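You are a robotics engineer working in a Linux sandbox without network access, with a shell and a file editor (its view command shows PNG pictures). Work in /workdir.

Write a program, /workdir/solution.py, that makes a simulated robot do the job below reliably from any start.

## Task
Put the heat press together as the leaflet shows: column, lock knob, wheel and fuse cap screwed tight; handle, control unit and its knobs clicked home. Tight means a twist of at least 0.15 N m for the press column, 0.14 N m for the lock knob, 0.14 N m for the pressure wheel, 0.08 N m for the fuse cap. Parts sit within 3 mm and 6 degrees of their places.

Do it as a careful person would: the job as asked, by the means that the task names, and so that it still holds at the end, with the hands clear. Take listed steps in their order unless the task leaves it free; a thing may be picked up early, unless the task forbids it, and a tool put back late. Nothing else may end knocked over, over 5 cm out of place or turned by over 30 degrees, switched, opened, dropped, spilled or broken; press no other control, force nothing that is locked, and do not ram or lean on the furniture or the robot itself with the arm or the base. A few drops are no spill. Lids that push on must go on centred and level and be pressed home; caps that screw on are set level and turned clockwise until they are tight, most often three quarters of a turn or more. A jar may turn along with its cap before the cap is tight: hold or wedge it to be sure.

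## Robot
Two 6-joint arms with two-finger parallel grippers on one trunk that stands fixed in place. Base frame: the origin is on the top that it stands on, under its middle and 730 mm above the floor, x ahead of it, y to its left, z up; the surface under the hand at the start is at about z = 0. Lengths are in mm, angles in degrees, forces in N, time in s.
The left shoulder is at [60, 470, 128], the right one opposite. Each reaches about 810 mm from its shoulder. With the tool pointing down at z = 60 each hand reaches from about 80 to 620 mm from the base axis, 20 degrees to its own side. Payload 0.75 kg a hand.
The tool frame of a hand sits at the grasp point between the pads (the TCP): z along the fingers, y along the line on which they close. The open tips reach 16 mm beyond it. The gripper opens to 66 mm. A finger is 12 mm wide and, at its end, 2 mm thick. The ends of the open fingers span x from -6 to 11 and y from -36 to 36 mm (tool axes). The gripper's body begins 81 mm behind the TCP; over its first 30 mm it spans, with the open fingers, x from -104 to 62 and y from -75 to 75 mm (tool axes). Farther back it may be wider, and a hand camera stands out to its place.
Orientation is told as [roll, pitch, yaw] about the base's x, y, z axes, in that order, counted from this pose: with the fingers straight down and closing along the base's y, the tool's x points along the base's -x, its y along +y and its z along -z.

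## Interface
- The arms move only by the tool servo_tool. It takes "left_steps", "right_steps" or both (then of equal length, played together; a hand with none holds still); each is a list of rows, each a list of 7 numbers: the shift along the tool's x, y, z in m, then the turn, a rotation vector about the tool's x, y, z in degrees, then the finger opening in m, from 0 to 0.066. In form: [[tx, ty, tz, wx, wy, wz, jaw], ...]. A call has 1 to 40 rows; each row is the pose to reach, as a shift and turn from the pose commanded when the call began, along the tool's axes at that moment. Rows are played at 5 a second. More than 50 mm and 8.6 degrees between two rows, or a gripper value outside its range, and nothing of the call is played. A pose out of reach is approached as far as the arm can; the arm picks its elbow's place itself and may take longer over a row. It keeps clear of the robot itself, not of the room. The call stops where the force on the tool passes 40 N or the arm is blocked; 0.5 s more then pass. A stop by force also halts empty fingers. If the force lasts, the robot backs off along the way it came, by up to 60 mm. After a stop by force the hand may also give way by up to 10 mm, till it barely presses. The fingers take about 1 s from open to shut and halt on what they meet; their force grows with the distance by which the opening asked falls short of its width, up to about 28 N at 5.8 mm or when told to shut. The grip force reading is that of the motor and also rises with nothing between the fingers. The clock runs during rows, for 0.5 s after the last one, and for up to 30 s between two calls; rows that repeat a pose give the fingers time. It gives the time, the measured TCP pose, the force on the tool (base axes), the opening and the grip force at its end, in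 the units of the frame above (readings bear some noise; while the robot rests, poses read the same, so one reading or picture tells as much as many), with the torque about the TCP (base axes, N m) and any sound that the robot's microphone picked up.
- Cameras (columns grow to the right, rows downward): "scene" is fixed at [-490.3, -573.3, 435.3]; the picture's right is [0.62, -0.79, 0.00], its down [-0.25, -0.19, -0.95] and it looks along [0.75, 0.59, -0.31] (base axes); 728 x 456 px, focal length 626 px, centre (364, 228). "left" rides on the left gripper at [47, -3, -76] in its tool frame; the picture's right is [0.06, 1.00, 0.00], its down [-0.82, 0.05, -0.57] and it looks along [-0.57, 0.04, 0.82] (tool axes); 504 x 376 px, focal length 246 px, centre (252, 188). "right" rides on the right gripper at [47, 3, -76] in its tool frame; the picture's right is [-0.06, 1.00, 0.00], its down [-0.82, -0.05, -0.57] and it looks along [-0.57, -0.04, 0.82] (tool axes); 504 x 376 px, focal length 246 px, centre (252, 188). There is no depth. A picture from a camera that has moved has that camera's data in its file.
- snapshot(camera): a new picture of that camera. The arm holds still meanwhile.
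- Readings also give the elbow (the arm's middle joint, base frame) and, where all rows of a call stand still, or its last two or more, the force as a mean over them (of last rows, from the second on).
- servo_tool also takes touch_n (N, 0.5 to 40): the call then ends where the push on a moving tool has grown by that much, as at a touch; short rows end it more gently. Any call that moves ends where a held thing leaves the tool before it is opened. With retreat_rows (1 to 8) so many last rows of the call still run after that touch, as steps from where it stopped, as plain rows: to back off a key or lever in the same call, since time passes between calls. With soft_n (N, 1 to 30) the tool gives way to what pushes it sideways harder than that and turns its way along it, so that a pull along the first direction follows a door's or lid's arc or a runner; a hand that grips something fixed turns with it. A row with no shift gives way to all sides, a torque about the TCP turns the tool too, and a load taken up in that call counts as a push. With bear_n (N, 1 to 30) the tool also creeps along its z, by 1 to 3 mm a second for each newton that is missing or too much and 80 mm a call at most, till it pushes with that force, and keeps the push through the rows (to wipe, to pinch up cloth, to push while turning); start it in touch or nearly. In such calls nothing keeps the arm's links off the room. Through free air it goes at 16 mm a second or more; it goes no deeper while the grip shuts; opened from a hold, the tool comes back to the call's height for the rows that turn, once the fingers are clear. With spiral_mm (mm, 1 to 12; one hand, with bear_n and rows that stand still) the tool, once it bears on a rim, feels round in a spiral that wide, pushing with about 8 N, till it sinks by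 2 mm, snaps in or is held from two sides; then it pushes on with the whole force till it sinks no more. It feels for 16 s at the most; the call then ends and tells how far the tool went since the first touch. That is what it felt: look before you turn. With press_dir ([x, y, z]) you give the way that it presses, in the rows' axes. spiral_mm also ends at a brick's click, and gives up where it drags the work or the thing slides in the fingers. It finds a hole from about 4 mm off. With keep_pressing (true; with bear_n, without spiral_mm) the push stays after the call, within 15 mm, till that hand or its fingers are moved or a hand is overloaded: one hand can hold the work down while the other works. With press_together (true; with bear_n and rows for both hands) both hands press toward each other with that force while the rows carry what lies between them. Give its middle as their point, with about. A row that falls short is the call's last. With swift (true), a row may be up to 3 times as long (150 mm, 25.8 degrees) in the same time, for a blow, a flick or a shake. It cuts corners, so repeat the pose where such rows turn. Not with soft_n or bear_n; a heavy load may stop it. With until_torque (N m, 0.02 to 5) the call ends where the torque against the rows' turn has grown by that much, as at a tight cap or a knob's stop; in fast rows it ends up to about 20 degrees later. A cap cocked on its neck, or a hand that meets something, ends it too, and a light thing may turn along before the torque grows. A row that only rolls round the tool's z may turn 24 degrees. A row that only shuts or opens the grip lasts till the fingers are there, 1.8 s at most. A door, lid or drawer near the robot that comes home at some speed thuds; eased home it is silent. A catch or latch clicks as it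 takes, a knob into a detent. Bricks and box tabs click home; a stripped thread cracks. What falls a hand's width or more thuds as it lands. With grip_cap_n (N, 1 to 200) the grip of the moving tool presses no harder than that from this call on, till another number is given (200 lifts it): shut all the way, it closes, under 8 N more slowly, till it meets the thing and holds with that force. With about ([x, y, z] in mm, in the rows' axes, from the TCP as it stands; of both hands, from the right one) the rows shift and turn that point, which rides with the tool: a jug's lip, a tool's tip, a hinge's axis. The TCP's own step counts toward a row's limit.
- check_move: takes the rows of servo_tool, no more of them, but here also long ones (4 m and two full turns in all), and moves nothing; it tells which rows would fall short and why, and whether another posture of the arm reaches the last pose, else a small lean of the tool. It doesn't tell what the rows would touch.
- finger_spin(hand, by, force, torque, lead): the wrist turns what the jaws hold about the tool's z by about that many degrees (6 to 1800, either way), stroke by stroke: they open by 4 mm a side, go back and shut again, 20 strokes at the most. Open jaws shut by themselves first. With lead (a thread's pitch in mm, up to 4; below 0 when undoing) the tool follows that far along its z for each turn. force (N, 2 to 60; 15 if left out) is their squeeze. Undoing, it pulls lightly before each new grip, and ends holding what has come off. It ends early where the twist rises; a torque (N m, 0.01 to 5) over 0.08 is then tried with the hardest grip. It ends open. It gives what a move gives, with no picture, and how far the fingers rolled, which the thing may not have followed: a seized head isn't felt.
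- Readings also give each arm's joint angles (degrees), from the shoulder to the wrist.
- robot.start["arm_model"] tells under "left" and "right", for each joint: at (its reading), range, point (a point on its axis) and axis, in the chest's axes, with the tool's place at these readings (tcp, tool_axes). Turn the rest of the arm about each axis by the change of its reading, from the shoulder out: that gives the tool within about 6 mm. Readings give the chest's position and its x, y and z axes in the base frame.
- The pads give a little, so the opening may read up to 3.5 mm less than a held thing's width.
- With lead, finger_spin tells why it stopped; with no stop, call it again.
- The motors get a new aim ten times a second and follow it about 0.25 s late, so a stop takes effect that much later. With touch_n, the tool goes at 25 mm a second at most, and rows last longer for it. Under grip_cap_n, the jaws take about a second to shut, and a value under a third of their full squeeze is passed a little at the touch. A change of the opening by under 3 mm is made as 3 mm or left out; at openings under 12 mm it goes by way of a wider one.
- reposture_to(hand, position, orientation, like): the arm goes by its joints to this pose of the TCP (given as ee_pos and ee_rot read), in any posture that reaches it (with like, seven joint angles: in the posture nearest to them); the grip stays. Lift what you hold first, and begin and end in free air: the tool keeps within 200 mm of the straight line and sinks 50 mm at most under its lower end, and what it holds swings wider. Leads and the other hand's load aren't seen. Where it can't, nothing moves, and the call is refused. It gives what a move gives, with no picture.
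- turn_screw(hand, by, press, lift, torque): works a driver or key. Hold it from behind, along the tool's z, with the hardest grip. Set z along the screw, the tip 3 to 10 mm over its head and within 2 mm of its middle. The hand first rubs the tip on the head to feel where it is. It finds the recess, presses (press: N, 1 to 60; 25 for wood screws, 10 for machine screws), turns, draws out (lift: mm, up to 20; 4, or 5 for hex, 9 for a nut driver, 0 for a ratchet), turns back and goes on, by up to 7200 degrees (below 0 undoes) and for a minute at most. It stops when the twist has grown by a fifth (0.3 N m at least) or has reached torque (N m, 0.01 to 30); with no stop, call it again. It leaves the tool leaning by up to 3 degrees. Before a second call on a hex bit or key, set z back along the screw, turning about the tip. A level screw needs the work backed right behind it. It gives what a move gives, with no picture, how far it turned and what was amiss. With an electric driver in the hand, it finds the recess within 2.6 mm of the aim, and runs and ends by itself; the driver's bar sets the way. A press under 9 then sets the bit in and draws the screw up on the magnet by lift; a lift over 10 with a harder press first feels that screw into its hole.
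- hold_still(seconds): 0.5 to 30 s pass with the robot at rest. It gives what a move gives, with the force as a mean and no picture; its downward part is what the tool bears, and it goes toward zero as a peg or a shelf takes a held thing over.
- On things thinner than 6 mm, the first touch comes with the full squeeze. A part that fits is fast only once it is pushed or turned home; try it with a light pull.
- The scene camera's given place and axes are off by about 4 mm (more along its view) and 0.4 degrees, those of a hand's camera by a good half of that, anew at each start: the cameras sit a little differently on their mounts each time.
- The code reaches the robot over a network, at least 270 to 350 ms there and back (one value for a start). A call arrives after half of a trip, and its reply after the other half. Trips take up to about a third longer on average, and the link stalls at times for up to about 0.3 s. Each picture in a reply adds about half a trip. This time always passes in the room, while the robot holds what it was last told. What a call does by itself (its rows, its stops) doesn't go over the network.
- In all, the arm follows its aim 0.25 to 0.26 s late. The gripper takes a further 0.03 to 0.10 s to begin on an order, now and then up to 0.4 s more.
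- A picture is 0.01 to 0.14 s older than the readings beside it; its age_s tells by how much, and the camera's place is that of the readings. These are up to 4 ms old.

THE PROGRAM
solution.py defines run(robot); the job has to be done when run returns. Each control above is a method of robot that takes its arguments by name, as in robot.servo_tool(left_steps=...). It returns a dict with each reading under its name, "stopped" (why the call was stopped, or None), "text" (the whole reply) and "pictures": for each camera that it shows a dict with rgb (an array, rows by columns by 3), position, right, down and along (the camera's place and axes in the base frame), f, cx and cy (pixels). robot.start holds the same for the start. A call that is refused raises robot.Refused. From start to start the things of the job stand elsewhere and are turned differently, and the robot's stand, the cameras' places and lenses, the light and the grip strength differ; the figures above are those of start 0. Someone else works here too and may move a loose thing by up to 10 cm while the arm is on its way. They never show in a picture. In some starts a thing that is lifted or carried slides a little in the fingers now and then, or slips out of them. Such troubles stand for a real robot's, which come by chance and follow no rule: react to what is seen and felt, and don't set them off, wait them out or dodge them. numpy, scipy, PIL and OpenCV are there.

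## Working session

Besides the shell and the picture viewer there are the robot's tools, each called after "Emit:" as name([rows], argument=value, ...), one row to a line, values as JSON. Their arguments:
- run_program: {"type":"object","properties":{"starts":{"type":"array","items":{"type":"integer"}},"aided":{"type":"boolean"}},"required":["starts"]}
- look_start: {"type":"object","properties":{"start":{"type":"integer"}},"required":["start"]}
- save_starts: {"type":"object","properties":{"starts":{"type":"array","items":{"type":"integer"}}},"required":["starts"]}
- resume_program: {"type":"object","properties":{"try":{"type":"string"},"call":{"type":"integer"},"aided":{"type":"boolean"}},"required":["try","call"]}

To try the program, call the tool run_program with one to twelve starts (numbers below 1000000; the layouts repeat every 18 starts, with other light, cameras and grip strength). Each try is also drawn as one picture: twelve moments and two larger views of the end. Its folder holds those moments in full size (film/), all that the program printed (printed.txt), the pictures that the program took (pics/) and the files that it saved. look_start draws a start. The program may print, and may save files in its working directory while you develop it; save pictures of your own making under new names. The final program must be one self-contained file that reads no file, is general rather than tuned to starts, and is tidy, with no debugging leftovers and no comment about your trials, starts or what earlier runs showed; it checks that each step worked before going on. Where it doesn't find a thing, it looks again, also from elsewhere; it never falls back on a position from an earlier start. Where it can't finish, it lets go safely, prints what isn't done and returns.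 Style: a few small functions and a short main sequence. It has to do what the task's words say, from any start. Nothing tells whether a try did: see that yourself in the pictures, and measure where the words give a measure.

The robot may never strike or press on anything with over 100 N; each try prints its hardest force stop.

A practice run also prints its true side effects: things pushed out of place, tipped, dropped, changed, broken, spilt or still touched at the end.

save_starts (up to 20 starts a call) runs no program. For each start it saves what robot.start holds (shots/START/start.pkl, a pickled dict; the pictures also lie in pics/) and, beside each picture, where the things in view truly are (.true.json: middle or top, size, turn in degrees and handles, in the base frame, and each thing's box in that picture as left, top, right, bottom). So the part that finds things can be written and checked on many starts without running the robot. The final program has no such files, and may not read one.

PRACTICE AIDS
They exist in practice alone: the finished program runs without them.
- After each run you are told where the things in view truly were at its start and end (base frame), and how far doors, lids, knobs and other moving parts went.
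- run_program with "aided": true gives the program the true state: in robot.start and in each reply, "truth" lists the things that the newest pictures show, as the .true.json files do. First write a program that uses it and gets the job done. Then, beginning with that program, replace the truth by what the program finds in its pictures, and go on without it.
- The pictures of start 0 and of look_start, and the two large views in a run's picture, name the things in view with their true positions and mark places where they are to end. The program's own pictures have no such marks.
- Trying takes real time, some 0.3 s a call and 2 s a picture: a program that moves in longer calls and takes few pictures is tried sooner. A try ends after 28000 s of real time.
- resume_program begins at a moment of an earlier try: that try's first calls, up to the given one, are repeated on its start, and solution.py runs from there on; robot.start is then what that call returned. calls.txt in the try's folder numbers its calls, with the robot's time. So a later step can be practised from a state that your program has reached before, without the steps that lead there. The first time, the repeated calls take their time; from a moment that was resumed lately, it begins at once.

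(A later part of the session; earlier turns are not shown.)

```bash
cd /workdir; grep -v "see base\|see control" runs/023_start6/out.txt | cut -c1-170
```

```text
 689 see fuse q0.81 n74 d[ 0.8  0.2 -1.6  0.   0.   0. ] err [ 0.3 -1.1 -0. ] tilt 0/0.0
 691 see fuse q0.75 n71 d[-0.6 -0.1 -1.2 -0.  -0.   0.1] err [ 0.4 -1.  -0. ] tilt 0/0.0
 693 see fuse q0.77 n81 d[-0.1 -0.2 -0.9  0.1 -0.1 -0.1] err [ 0.4 -0.9 -0.1] tilt 0/0.0
 697 see fuse q0.83 n82 d[-0.1  0.  -0.5  0.   0.   0. ] err [ 0.5 -0.9 -0.1] tilt 0/0.0
   at grasp [ 0.49 -0.01 -0.54  0.03 -0.13  0.18]
   width 4.9
 699 load fuse q0.00 n0 d[0. 0. 0. 0. 0. 0.] err [ 0.1 -0.4  0.3] tilt 0/0.1
 701 load fuse q0.90 n19 d[ 0.5 -0.3  0.  -0.1 -0.9 -0. ] err [ 0.3 -0.9  0. ] tilt 0/0.8
 703 load fuse q0.65 n19 d[-0.2 -0.3  0.  -0.1  0.4 -0. ] err [-0.5 -1.2  0.3] tilt 1/0.1
   settle 0.9 0.3
   peck 0 stuck at 4.1 [ 0.57  0.13 26.62] [-10.3 -18.4   6. ]
 711 load fuse q0.78 n17 d[-0.2  0.  -0.   0.   0.4  0. ] err [-0.5 -1.7  0.5] tilt 1/0.4
   peck 1 stuck at -0.7 [ 0.54  0.09 21.74] [10.2 17.7  3.7]
   TRUE fuse [349.0, 33.0, 75.0] yaw -51.0 tilt 0 z [59.0, 91.0]
== CHECKPOINT mouth call 720
   TRUE fuse [349.0, 33.0, 75.0] yaw -51.0 tilt 0 z [59.0, 91.0]
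   TRUE fuse [349.0, 33.0, 75.0] yaw -51.0 tilt 0 z [59.0, 91.0]
   settle 3.0 0.9 0.3
   push 4 [-2.9  4.4  9.2] [ 0.2 -0.3 -0.1]
   push 8 [-4.7  7.3  8.3] [ 0.1  -0.19 -1.9 ]
   push 12 [ 1.7 -1.8 13.8] [-0.2  -0.09 -3.5 ]
   push 16 [-2.9  4.9 12.1] [-1.2   0.74 -9.02]
Traceback (most recent call last):
  File "solution.py", line 1391, in guarded
    try: f(*a); return True
         ~^^^^
  File "solution.py", line 1134, in press_home
    raise Trouble(f"the {part.name} does not click home")
<run_path>.Trouble: the fuse does not click home

   TRUE fuse [349.0, 33.0, 66.0] yaw -51.0 tilt 4 z [50.0, 82.0]
== CHECKPOINT fuse call 742
 745 see time knob q0.93 n45 d[ 0.7 -0.5 -1.   0.  -0.   0. ] err [ 0.3 -0.8 -0. ] tilt 0/0.0
 747 see time knob q0.83 n45 d[ 0.4  0.1 -0.8  0.   0.  -0. ] err [ 0.5 -0.9 -0.1] tilt 0/0.0
##### time knob right cost 27 lean 10 True
 749 see time knob q0.95 n57 d[-0.2 -0.2 -0.3 -0.  -0.  -0. ] err [ 0.5 -0.8 -0.1] tilt 0/0.0
 752 see time knob q0.93 n71 d[-0.2 -0.2  0.3  0.  -0.  -0.1] err [ 0.5 -0.8 -0.1] tilt 0/0.0
   at grasp [-0.18 -0.22 -0.41 -0.05  0.03 -0.14]
   width 20.3
 754 load time knob q0.95 n40 d[ 0.  -0.6 -0.  -0.1 -0.1 -0. ] err [ 0.5 -0.8  0.3] tilt 0/0.2
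 756 load time knob q0.98 n40 d[ 0.  -0.1 -0.  -0.  -0.1 -0. ] err [ 0.3 -0.6 -0.3] tilt 0/0.1
 758 load time knob q0.97 n38 d[-0.2  0.  -0.   0.   0.4 -0. ] err [-0.1 -1.4 -0.3] tilt 1/0.4
   settle 1.0 0.5 0.5 0.5 0.5 0.4 0.5 1.2
   peck 0 stuck at -0.1 [ 0.54 -0.13  0.88] [ 8.4 16.   3.7]
   push 4 [ 3.7  8.8 12.2] [-0.1  -0.47 -0.25]
   push 8 [ 3.  8. 12.] [-0.09 -0.67 -0.24]
   push 12 [ 4.7 10.3 15.6] [-0.1  -0.76 -0.32]
   push 16 [-0.4 -2.9 14.3] [-0.1  -0.85 -0.52]
   [775 servo_tool t=1562.0] heard: snap
   push 20 [ 4.7  6.2 18.2] [-0.71 -2.03 -3.81]
 781 see time knob q0.91 n22 d[ 1.3  0.   0.2 -0.   0.3  0. ] err [-0.5 -2.2 -2.8] tilt 0/1.0
 784 see time knob q0.93 n43 d[ 0.9  0.9  2.3 -0.2 -0.  -0. ] err [-0.7 -1.5 -0.4] tilt 0/0.8
   seated? True [-0.04 -0.31 -0.48 -0.57  0.62 -0.  ] time knob [314.0, 36.0, 68.0] yaw -12.0 tilt 0 z [60.0, 76.0]
== CHECKPOINT time knob call 784
 786 see heat knob q0.87 n46 d[-0.4 -0.8 -1.  -0.  -0.   0. ] err [ 0.2 -1.  -0. ] tilt 0/0.0
 788 see heat knob q0.87 n46 d[ 0.1 -0.5 -0.5  0.   0.  -0. ] err [ 0.3 -1.1 -0.1] tilt 0/0.0
##### heat knob right cost 24 lean 0 True
 790 see heat knob q0.96 n55 d[ 0.1  0.3 -0.6  0.  -0.   0. ] err [ 0.3 -1.  -0.1] tilt 0/0.0
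   settle 1.6 0.6
 794 see heat knob q0.92 n72 d[ 0.1  0.1  0.3  0.  -0.  -0.1] err [ 0.3 -1.  -0.1] tilt 0/0.0
   at grasp [ 1.26  0.97  0.08  0.11  0.19 -0.19]
   width 21.0
 796 load heat knob q0.98 n41 d[ 0.1  0.6  0.   0.1 -0.4  0. ] err [ 0.4 -1.1  0.4] tilt 0/0.6
 798 load heat knob q0.93 n41 d[ 0.   0.  -0.   0.  -0.1 -0. ] err [-0.4 -0.8 -0.3] tilt 0/0.4
 800 load heat knob q0.92 n38 d[-0.1  0.  -0.  -0.   0.1  0. ] err [ 0.1 -0.8 -0.5] tilt 1/0.3
   settle 0.9 0.2
   peck 0 stuck at -0.2 [-0.01  0.06  0.76] [ 7.1 19.1  4.7]
   [806 servo_tool t=1636.7] heard: snap
   push 4 [ 6.  12.9 15.8] [ 0.1  -0.39 -1.2 ]
 811 see heat knob q0.95 n37 d[ 0.3  0.5 -1.2 -0.2 -0.  -0. ] err [-0.5 -1.  -0.9] tilt 0/0.2
 814 see heat knob q0.92 n37 d[-0.  -0.1  0.  -0.1 -0.  -0. ] err [-0.4 -1.  -0.7] tilt 0/0.2
   seated? True [ 0.04  0.06 -0.61  0.02 -0.19 -0.  ] heat knob [276.0, 40.0, 68.0] yaw 10.0 tilt 0 z [60.0, 76.0]
== CHECKPOINT heat knob call 814
   AIDED FIND handle grip [124.0, -290.0, 13.0] yaw -98.0 tilt 88 z [-2.0, 27.0]
 819 see handle grip q0.86 n82 d[-0.1 -0.2 -0.2 -0.1 -0.2 -0.1] err [ 1.4 -1.7 -0.6] tilt 88/87.8
 821 see handle grip q0.74 n72 d[ 0.1  0.  -0.4 -0.1 -0.4 -0. ] err [ 1.3 -1.8 -0.4] tilt 88/87.4
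##### handle grip right cost 86 lean 60 True
 823 see handle grip q0.62 n89 d[-0.1  0.2  0.3  0.  -0.1  0. ] err [ 1.3 -1.8 -0.4] tilt 88/87.4
   settle 1.2 0.6
 827 see handle grip q0.89 n131 d[-0.4  0.1 -0.2  0.1 -0.1 -0.3] err [ 1.3 -1.8 -0.3] tilt 88/87.3
   at grasp [ 1.23  1.34  0.75 -0.32  0.54 -0.33]
   width 23.1
 829 load handle grip q0.80 n81 d[ 0.2  0.2  0.  -0.1 -0.6 -0.1] err [ 0.9 -1.6 -0.2] tilt 88/86.5
 831 load handle grip q0.82 n81 d[ 0.2 -0.1  0.1 -0.2 -0.8 -0.1] err [ 1.3 -2.2  0.4] tilt 87/85.3
 833 load handle grip q0.81 n80 d[-0.1 -0.   0.1  0.  -0.3  0.1] err [-2.  -1.5  0.4] tilt 2/0.2
 833 see handle rod q0.96 n25 d[ 0.  -0.2 -1.  -0.  -0.1  0.6] err [-0.7 -1.   0. ] tilt 0/2.2
   settle 1.2 0.6 0.5 1.4 0.4 0.6 0.5 0.4
   peck 0 stuck at -1.0 [0.87 0.91 0.05] [3.  7.3 9.4]
   push 4 [-2.1 -3.   7.4] [-0.25 -1.34 -0.14]
   push 8 [ 1.4  1.8 13. ] [-0.87 -2.32 -0.54]
   [851 servo_tool t=1739.7] heard: snap
   push 12 [11.7 20.3 25.3] [-0.75 -4.3  -1.29]
 857 see handle rod q0.00 n0 d[0. 0. 0. 0. 0. 0.] err [-0.3 -0.4  0. ] tilt 0/2.2
 857 see handle grip q0.89 n91 d[ 3.6  0.6  2.6  0.2  0.2 -2.5] err [ 0.2 -1.8 -0.4] tilt 0/1.1
 859 see handle rod q0.14 n13 d[-1.8  0.2  1.3  0.   0.1  1.7] err [-0.  2. -0.] tilt 0/2.2
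 859 see handle grip q0.92 n87 d[ 1.8  2.   4.   0.3 -1.1 -0.6] err [ 0.1 -1.3  0.5] tilt 0/0.5
   seated? True [-2.67 -1.91  0.02 -0.49 -0.19 -0.  ] handle grip [344.0, 152.0, 220.0] yaw -116.0 tilt 0 z [197.0, 243.0]
 861 see pressure wheel q0.95 n73 d[-1.1 -9.5  1.2  0.   0.   4.6] err [-0.7 -0.8 -0. ] tilt 0/0.0
 861 see press arm q0.31 n54 d[-0.1  0.3  0.   0.  -0.  -0.2] err [ 0.1 -4.3  1.1] tilt 0/0.4
 861 see heater head q0.82 n139 d[-5.   1.  -0.8  0.2 -0.1 -2. ] err [ 0.4 -2.4  0.9] tilt 0/1.5
 863 see pressure wheel q0.92 n72 d[ 0.3 -1.3 -0.3  0.1  0.   0.1] err [-0.3 -0.9 -0.4] tilt 0/0.0
 863 see press arm q0.57 n41 d[-0.2  0.7  0.3  0.2  0.  -0.2] err [ 0.5 -2.1  1.3] tilt 0/0.4
 863 see heater head q0.87 n140 d[ 0.1  0.1 -0.9  0.1  0.  -0.3] err [ 0.3 -2.5  0.8] tilt 0/1.5
   head miss [-1.51 -0.06  1.32 -0.49  1.37 -0.07]
 865 see pressure wheel q0.93 n104 d[-0.1  0.   0.4  0.  -0.  -0. ] err [-0.3 -0.9 -0.4] tilt 0/0.0
   settle 1.4 1.2 0.6
 870 see pressure wheel q0.90 n130 d[-0.2 -0.2  0.2  0.  -0.   0. ] err [-0.3 -0.9 -0.3] tilt 0/0.0
   at grasp [-0.99  0.22  1.22 -0.67  0.32 -0.23]
   width 44.4
   settle 1.1 1.1 0.7 0.8 0.6 0.7 0.4
 882 see pressure wheel q0.92 n71 d[ 0.3 -1.1  0.   0.   0.   0.5] err [-0.3 -0.8 -0.3] tilt 0/0.0
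 882 see press arm q0.76 n65 d[-0.1  0.6 -0.6 -0.  -0.1 -0.4] err [-0.5 -2.   1. ] tilt 0/0.4
 882 see heater head q0.95 n154 d[-0.4 -0.2  0.1  0.  -0.   0.1] err [ 0.1 -1.7  0.8] tilt 0/1.4
 884 see pressure wheel q0.97 n71 d[ 0.5 -1.   0.4  0.   0.1  0.1] err [-0.2 -0.8 -0.4] tilt 0/0.0
 884 see press arm q0.90 n76 d[-0.1  0.4  0.2  0.   0.2 -0.3] err [-0.5 -1.9  1.2] tilt 0/0.5
 884 see heater head q0.91 n97 d[-0.6  0.3 -1.4  0.1 -0.  -0.3] err [ 0.2 -1.7  0.7] tilt 0/1.4
   head miss [-1.11  0.08  1.26 -0.42  1.34  0.21]
== CHECKPOINT handle grip call 884
```

```bash
cd /workdir && ls && wc -l src/* dev/*.py
```

```text
__pycache__
dev
pics
runs
shots
solution.py
src
src_old_ctx3
start0
view
   124 src/a_geom.py
    62 src/b_shape.py
    94 src/c_parts.py
   202 src/d_fit.py
   199 src/e_hand.py
   108 src/f_scene.py
   216 src/g_plan.py
   192 src/h_work.py
    58 src/j_main.py
    48 dev/aid.py
     7 dev/an.py
    46 dev/an2.py
    13 dev/an3.py
    34 dev/basefit.py
    50 dev/bundle.py
    41 dev/dimfit.py
    17 dev/e1.py
    15 dev/e2.py
    27 dev/e3.py
    29 dev/e4.py
    25 dev/e5.py
    18 dev/e6.py
    21 dev/e7.py
    52 dev/e8.py
    12 dev/e9.py
    12 dev/ed.py
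    11 dev/ex.py
    42 dev/fingerfit.py
    90 dev/hooks.py
    69 dev/kin.py
  1345 dev/lib.py
   671 dev/lib_old.py
    26 dev/models.py
    19 dev/mont.py
    22 dev/plantab.py
     8 dev/plays.py
    16 dev/plot.py
    10 dev/pnp.py
    13 dev/rect.py
    14 dev/show.py
     6 dev/truth.py
   115 dev/vis.py
  4199 total
```

```bash
cd /workdir && cat src/a_geom.py src/b_shape.py src/c_parts.py
```

```text
"""Puts the heat press together in the order of its leaflet.

Lengths are in mm and angles in degrees; a pose is a 4 x 4 matrix. Every part is found in the
hand cameras' pictures by fitting its outline, and the same fits correct the arms' readings.
"""
from dataclasses import dataclass, field
from itertools import groupby, islice, product

import cv2
import numpy as np
from scipy.spatial.transform import Rotation

# ---------------------------------------------------------------- poses

RAD = np.pi / 180
UP = np.array([0., 0., 1.])
norm = np.linalg.norm


def rotation(vector):
    return cv2.Rodrigues(np.asarray(vector, float) * RAD)[0]


def rotation_vector(matrix):
    return Rotation.from_matrix(matrix[:3, :3]).as_rotvec(degrees=True)


def pose(place=(0, 0, 0), axes=np.eye(3)):
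    result = np.eye(4)
    result[:3, :3], result[:3, 3] = axes, place
    return result


def shift(x=0., y=0., z=0.):
    return pose((x, y, z))


def turn(x=0., y=0., z=0.):
    return pose(axes=rotation((x, y, z)))


def inverse(frame):
    return pose(-frame[:3, :3].T @ frame[:3, 3], frame[:3, :3].T)


def apply(frame, points):
    return np.asarray(points) @ frame[:3, :3].T + frame[:3, 3]


def from_twist(twist):
    return pose(twist[:3], rotation(twist[3:]))


def to_twist(frame):
    return np.r_[frame[:3, 3], rotation_vector(frame)]


def unit(vectors):
    return vectors / (norm(vectors, axis=-1, keepdims=True) + 1e-12)


def heading(vector):
    return np.arctan2(vector[1], vector[0]) / RAD


def angle_between(a, b):
    return np.arccos(np.clip(unit(a) @ unit(b), -1, 1)) / RAD


def spread(sigmas, frame=np.eye(4)):
    """Covariance of a twist of the frame, from deviations along and about the outer axes."""
    axes = np.kron(np.eye(2), frame[:3, :3])
    return axes.T @ np.diag(np.square(sigmas, dtype=float)) @ axes


# ---------------------------------------------------------------- kinematics

UPPER_ARM, UPPER_ARM_BEND, FOREARM, WRIST_TO_TCP = 305.85, 11.23, 300., 199.8
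# The joints are kept off their stops, the straight elbow and the straight wrist.
JOINT_RANGE = np.array([[-170, -100, 20, -120, 8, -173], [170, 68, 176, 120, 125, 173]])
SIGN = {"left": -1, "right": 1}
SHOULDER = {side: np.array([60., -470. * sign, 128.]) for side, sign in SIGN.items()}
TOOL_DOWN = turn(y=180)


def joint_frames(side, q):
    """The frames behind the six joints, and the tool's."""
    sign = SIGN[side]
    waist = pose(SHOULDER[side]) @ turn(z=sign * q[0])
    upper = waist @ turn(y=q[1] + UPPER_ARM_BEND)
    fore = upper @ shift(z=UPPER_ARM) @ turn(y=q[2] - UPPER_ARM_BEND)
    roll = fore @ shift(z=FOREARM) @ turn(z=sign * q[3])
    pitch = roll @ turn(y=q[4])
    spin = pitch @ turn(z=sign * q[5])
    return np.array([waist, upper, fore, roll, pitch, spin, spin @ shift(z=WRIST_TO_TCP)])


def joint_angles(side, tool):
    """The elbow-up posture for a tool pose; the elbow comes out straight if it is too far."""
    wrist = tool[:3, 3] - WRIST_TO_TCP * tool[:3, 2] - SHOULDER[side]
    span = norm(wrist)
    lean = np.arctan2(np.hypot(*wrist[:2]), wrist[2]) / RAD
    lift, drop = (np.arccos(min((a * a + span * span - b * b) / (2 * a * span), 1)) / RAD
                  for a, b in ((UPPER_ARM, FOREARM), (FOREARM, UPPER_ARM)))
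    m = (rotation(UP * heading(wrist)) @ rotation((0, lean + drop, 0))).T @ tool[:3, :3]
    sign = SIGN[side]
    return np.array([sign * heading(wrist), lean - lift - UPPER_ARM_BEND,
                     lift + drop + UPPER_ARM_BEND, sign * heading(m[:, 2]),
                     np.arccos(min(m[2, 2], 1)) / RAD, sign * heading((-m[2, 0], m[2, 1]))])


def within_range(q, margin=0):
    return bool(np.all(q > JOINT_RANGE[0] + margin) and np.all(q < JOINT_RANGE[1] - margin))


def comfortable(q):
    return within_range(q, np.array([7, 5, 15, 7, 7, 7]))


def read_pose(reply, side):
    axes = Rotation.from_euler("xyz", reply[side + "_ee_rot"], degrees=True).as_matrix()
    return pose(reply[side + "_ee_pos"], axes) @ TOOL_DOWN


# ---------------------------------------------------------------- shapes

COLOURS = {"pale": (190, 190, 190), "teal": (50, 135, 142), "black": (50, 50, 53),
           "hole": (20, 35, 38), "red": (190, 68, 60), "blue": (55, 92, 180),
           "orange": (225, 135, 55), "gold": (160, 130, 45), "wood": (185, 148, 100),
           "yellow": (225, 185, 70), "metal": (170, 170, 175), "white": (215, 212, 205)}
CIRCLE = 1.005 * np.array([(np.cos(a), np.sin(a)) for a in np.arange(24) * np.pi / 12]) / 2
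SQUARE = np.array([(1, 1), (-1, 1), (-1, -1), (1, -1)]) / 2


@dataclass
class Solid:
    """A convex solid between a lower and an upper outline."""
    colour: str
    lower: np.ndarray
    upper: np.ndarray

    def __post_init__(self):
        lower, upper, count = self.lower, self.upper, len(self.lower)
        next_lower, next_upper = np.roll(lower, -1, 0), np.roll(upper, -1, 0)
        sides = unit(np.cross(next_lower - lower, upper - lower))
        self.normals = np.vstack([sides, UP, -UP])
        self.offsets = np.r_[(sides * lower).sum(1), upper[0, 2], -lower[0, 2]]
        self.corners = np.vstack([lower, upper])
        self.centre = self.corners.mean(0)
        self.radius = norm(self.corners - self.centre, axis=1).max()
        up, sharp = np.tile(UP, (count, 1)), np.ones(count)
        # An edge is its two ends, the normals of its two faces and whether it is a crease.
        self.edges = np.c_[upper, next_upper, sides, up, sharp]
        if upper[0, 2] - lower[0, 2] > .5:
            self.edges = np.vstack([
                self.edges, np.c_[lower, next_lower, sides, -up, sharp],
                np.c_[lower, upper, sides, np.roll(sides, 1, 0), sharp * (count == 4)]])


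def prism(colour, outline, z0, z1, at=(0, 0), top=None):
    rings = (outline, z0), (outline if top is None else top, z1)
    return Solid(colour, *(np.c_[np.add(ring, at), np.full(len(ring), z)] for ring, z in rings))


def box(colour, length, width, z0, z1, at=(0, 0)):
    return prism(colour, SQUARE * (length, width), z0, z1, at)


def drum(colour, diameter, z0, z1, at=(0, 0), top=None):
    return prism(colour, CIRCLE * diameter, z0, z1, at, CIRCLE * (top or diameter))


def rim(colour, length, width, wall, z0, z1, at=(0, 0)):
    x, y = at
    return [solid for k in (-.5, .5) for solid in (
        box(colour, wall, width, z0, z1, (x + k * (length - wall), y)),
        box(colour, length, wall, z0, z1, (x, y + k * (width - wall))))]


def finger(side, opening):
    def outline(x0, x1, y0, y1):
        return (np.array([(x1, y1), (x0, y1), (x0, y0), (x1, y0)]) * (1, side))[::side]
    return prism("black", outline(-14.4, 17.4, 3.87, 19.2), -25, 14.25, (0, side * opening / 2),
                 top=outline(-.3, 9.7, -.06, 1.46))


# ---------------------------------------------------------------- the kit

@dataclass(eq=False)
class Part:
    """A part stands on z = 0 of its own frame and is gripped across its y."""
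    name: str
    shape: list
    carrier: "Part" = None      # the part that gives it its place
    seat: np.ndarray = None     # that place, in the carrier's frame
    entry: float = 0.           # how far above the seat it meets the carrier
    rest: float = 0.            # how far above the seat it is first let go
    width: float = 0.           # between the fingers
    hold: float = 0.            # height of the grip
    weight: float = 0.          # N
    squeeze: float = 200.       # N that the grip may have
    turns: int = 24             # in how many ways round its z it looks the same
    pitch: float = 0.           # of its thread
    twist: float = 0.           # N m that make it tight
    clicks: bool = False
    stand: tuple = ()           # the wooden block that it comes in

    def __post_init__(self):
        self.corners = np.vstack([solid.corners for solid in self.shape])
        self.size = np.ptp(self.corners, axis=0)
        self.top = UP * self.corners[:, 2].max()
        self.opening = min(self.width + 10, 66)
        self.spins = [turn(z=360 * k / self.turns) for k in range(self.turns)]


def dial(colour, x):
    return [drum(colour, 30.9, 46.6, 46.65, (x, 0)), drum("white", 25.1, 46.6, 46.7, (x, 0)),
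            drum("metal", 5.9, 46.6, 56.5, (x, 0))]


ARM_OUTLINE = np.array([(75, 14.2), (66, 20), (-66, 20), (-75, 14.2)])
ARROW = np.array([(46.7, 0), (32.4, 8.2), (32.4, -8.2)])
BOSS, POST, SOCKET = (-40, 65), (-40, -45), (78.6, -10)

BASE = Part("base", [
    box("teal", 239.1, 209.2, 6.5, 12.4), drum("teal", 41.8, 12.4, 44.4, BOSS),
    drum("hole", 14.7, 44.4, 44.45, BOSS), box("teal", 69.2, 39.3, 12.4, 42.5, POST),
    box("metal", 49, 22.4, 42.5, 48.2, POST), *rim("black", 63.2, 117.5, 3, 12.4, 20, SOCKET)],
    turns=1)
COLUMN = Part("press column", [
    drum("metal", 14, 0, 12), drum("metal", 23.7, 12, 114), drum("metal", 23.7, 114, 118, top=8),
    drum("metal", 7.8, 118, 131.2)],
    BASE, shift(*BOSS, 33.4), entry=11, rest=8, width=24, hold=100, weight=2, pitch=2, twist=.15,
    stand=(box("wood", 40.3, 40.3, -2, 11.8),))
TUBE = Part("spacer tube", [drum("black", 34.9, .5, 78.5), drum("hole", 24.7, 78.5, 78.55)],
            COLUMN, shift(z=11.6), entry=119, width=35, hold=62, weight=.7)
PLATEN = Part("lower platen", [box("metal", 119, 55.4, .5, 18.5)],
              BASE, shift(*POST, 40.6), entry=8.5, width=56, hold=12, weight=2, turns=2)
PAD = Part("silicone pad", [box("red", 112.9, 48.9, .7, 10.8)],
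           PLATEN, shift(z=15.5), entry=3.5, width=49, hold=12, weight=.5, squeeze=8, turns=2)
HEAD = Part("heater head", [
    box("black", 114, 53.9, .7, 4), box("black", 111.7, 50.2, 4, 29), box("metal", 12, 12, 29, 82),
    drum("metal", 7, 82, 96.7), prism("yellow", ARROW, 29, 29.05), prism("yellow", -ARROW, 29, 29.05)],
    BASE, shift(*POST, 68), width=12, hold=66, weight=2, turns=2)
SPRING = Part("coil spring", [drum("gold", 23.9, .7, 23)],
              HEAD, shift(z=30), entry=67, width=24, hold=14)
ARM = Part("press arm", [
    prism("teal", np.vstack([ARM_OUTLINE, -ARM_OUTLINE]), .5, 26), drum("hole", 10.1, 26, 26.05),
    drum("hole", 24.3, 26, 26.05, (55, 0)), box("hole", 12.4, 12.4, 26, 26.05, (-55, 0))],
    BASE, shift(-40, 10, 124) @ turn(z=90), entry=41, width=40, hold=14, weight=2, turns=1)
WHEEL = Part("pressure wheel", [drum("orange", 18, 0, 7), drum("orange", 45.2, 7, 20.8)],
             ARM, shift(-55, 0, 26), entry=15, rest=5, width=46, hold=15, pitch=1.25, twist=.14)
LOCK = Part("lock knob", [drum("black", 18, 0, 7), drum("black", 31.3, 7, 21.2)],
            ARM, shift(55, 0, 26.5), entry=15, rest=7.5, width=32, hold=15, pitch=1.25, twist=.14)
ROD = Part("handle rod", [drum("metal", 9.8, 0, 84.5)],
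           ARM, shift(z=8), entry=18, rest=1, width=10, hold=66, clicks=True,
           stand=(box("wood", 30.2, 30.2, 0, 20.4),))
GRIP = Part("handle grip", [
    drum("black", 23.5, 0, 20), drum("black", 23.5, 20, 40, top=26.6),
    drum("black", 26.6, 40, 45.6, top=19), drum("hole", 10.5, -.05, 0)],
    ROD, shift(z=65), entry=20, rest=1, width=24, hold=17, clicks=True)
UNIT = Part("control unit", [
    box("white", 110.4, 56.3, .5, 46.6), *dial("red", -36), *dial("blue", 2),
    drum("gold", 13.4, 46.6, 52, (38.1, 0)), drum("hole", 7.8, 52, 52.05, (38.1, 0))],
    BASE, shift(*SOCKET, 13) @ turn(z=90), entry=7.5, rest=1, width=56, hold=32, weight=1.5,
    turns=1, clicks=True)
FUSE = Part("fuse", [drum("metal", 6, 0, 32)],
            UNIT, shift(38.1, 0, 24), entry=28, rest=10, width=6, hold=28,
            stand=(box("wood", 24.2, 24.2, 0, 12.4),))
TIME_KNOB = Part("time knob", [drum("blue", 21.5, .6, 15.4)],
                 UNIT, shift(2, 0, 47), entry=10, rest=1, width=22, hold=11, clicks=True)
HEAT_KNOB = Part("heat knob", [drum("red", 21.5, .6, 15.4)],
                 UNIT, shift(-36, 0, 47), entry=10, rest=1, width=22, hold=11, clicks=True)
CAP = Part("fuse cap", [drum("black", 20.4, .6, 13.4)],
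           UNIT, shift(38.1, 0, 47), entry=10, rest=3, width=21, hold=10.5, pitch=1.25, twist=.08)
LEAFLET_ORDER = [COLUMN, TUBE, PLATEN, PAD, HEAD, SPRING, ARM, WHEEL, LOCK, ROD, GRIP, UNIT, FUSE,
                 TIME_KNOB, HEAT_KNOB, CAP]
PARTS = [BASE, *LEAFLET_ORDER]
```

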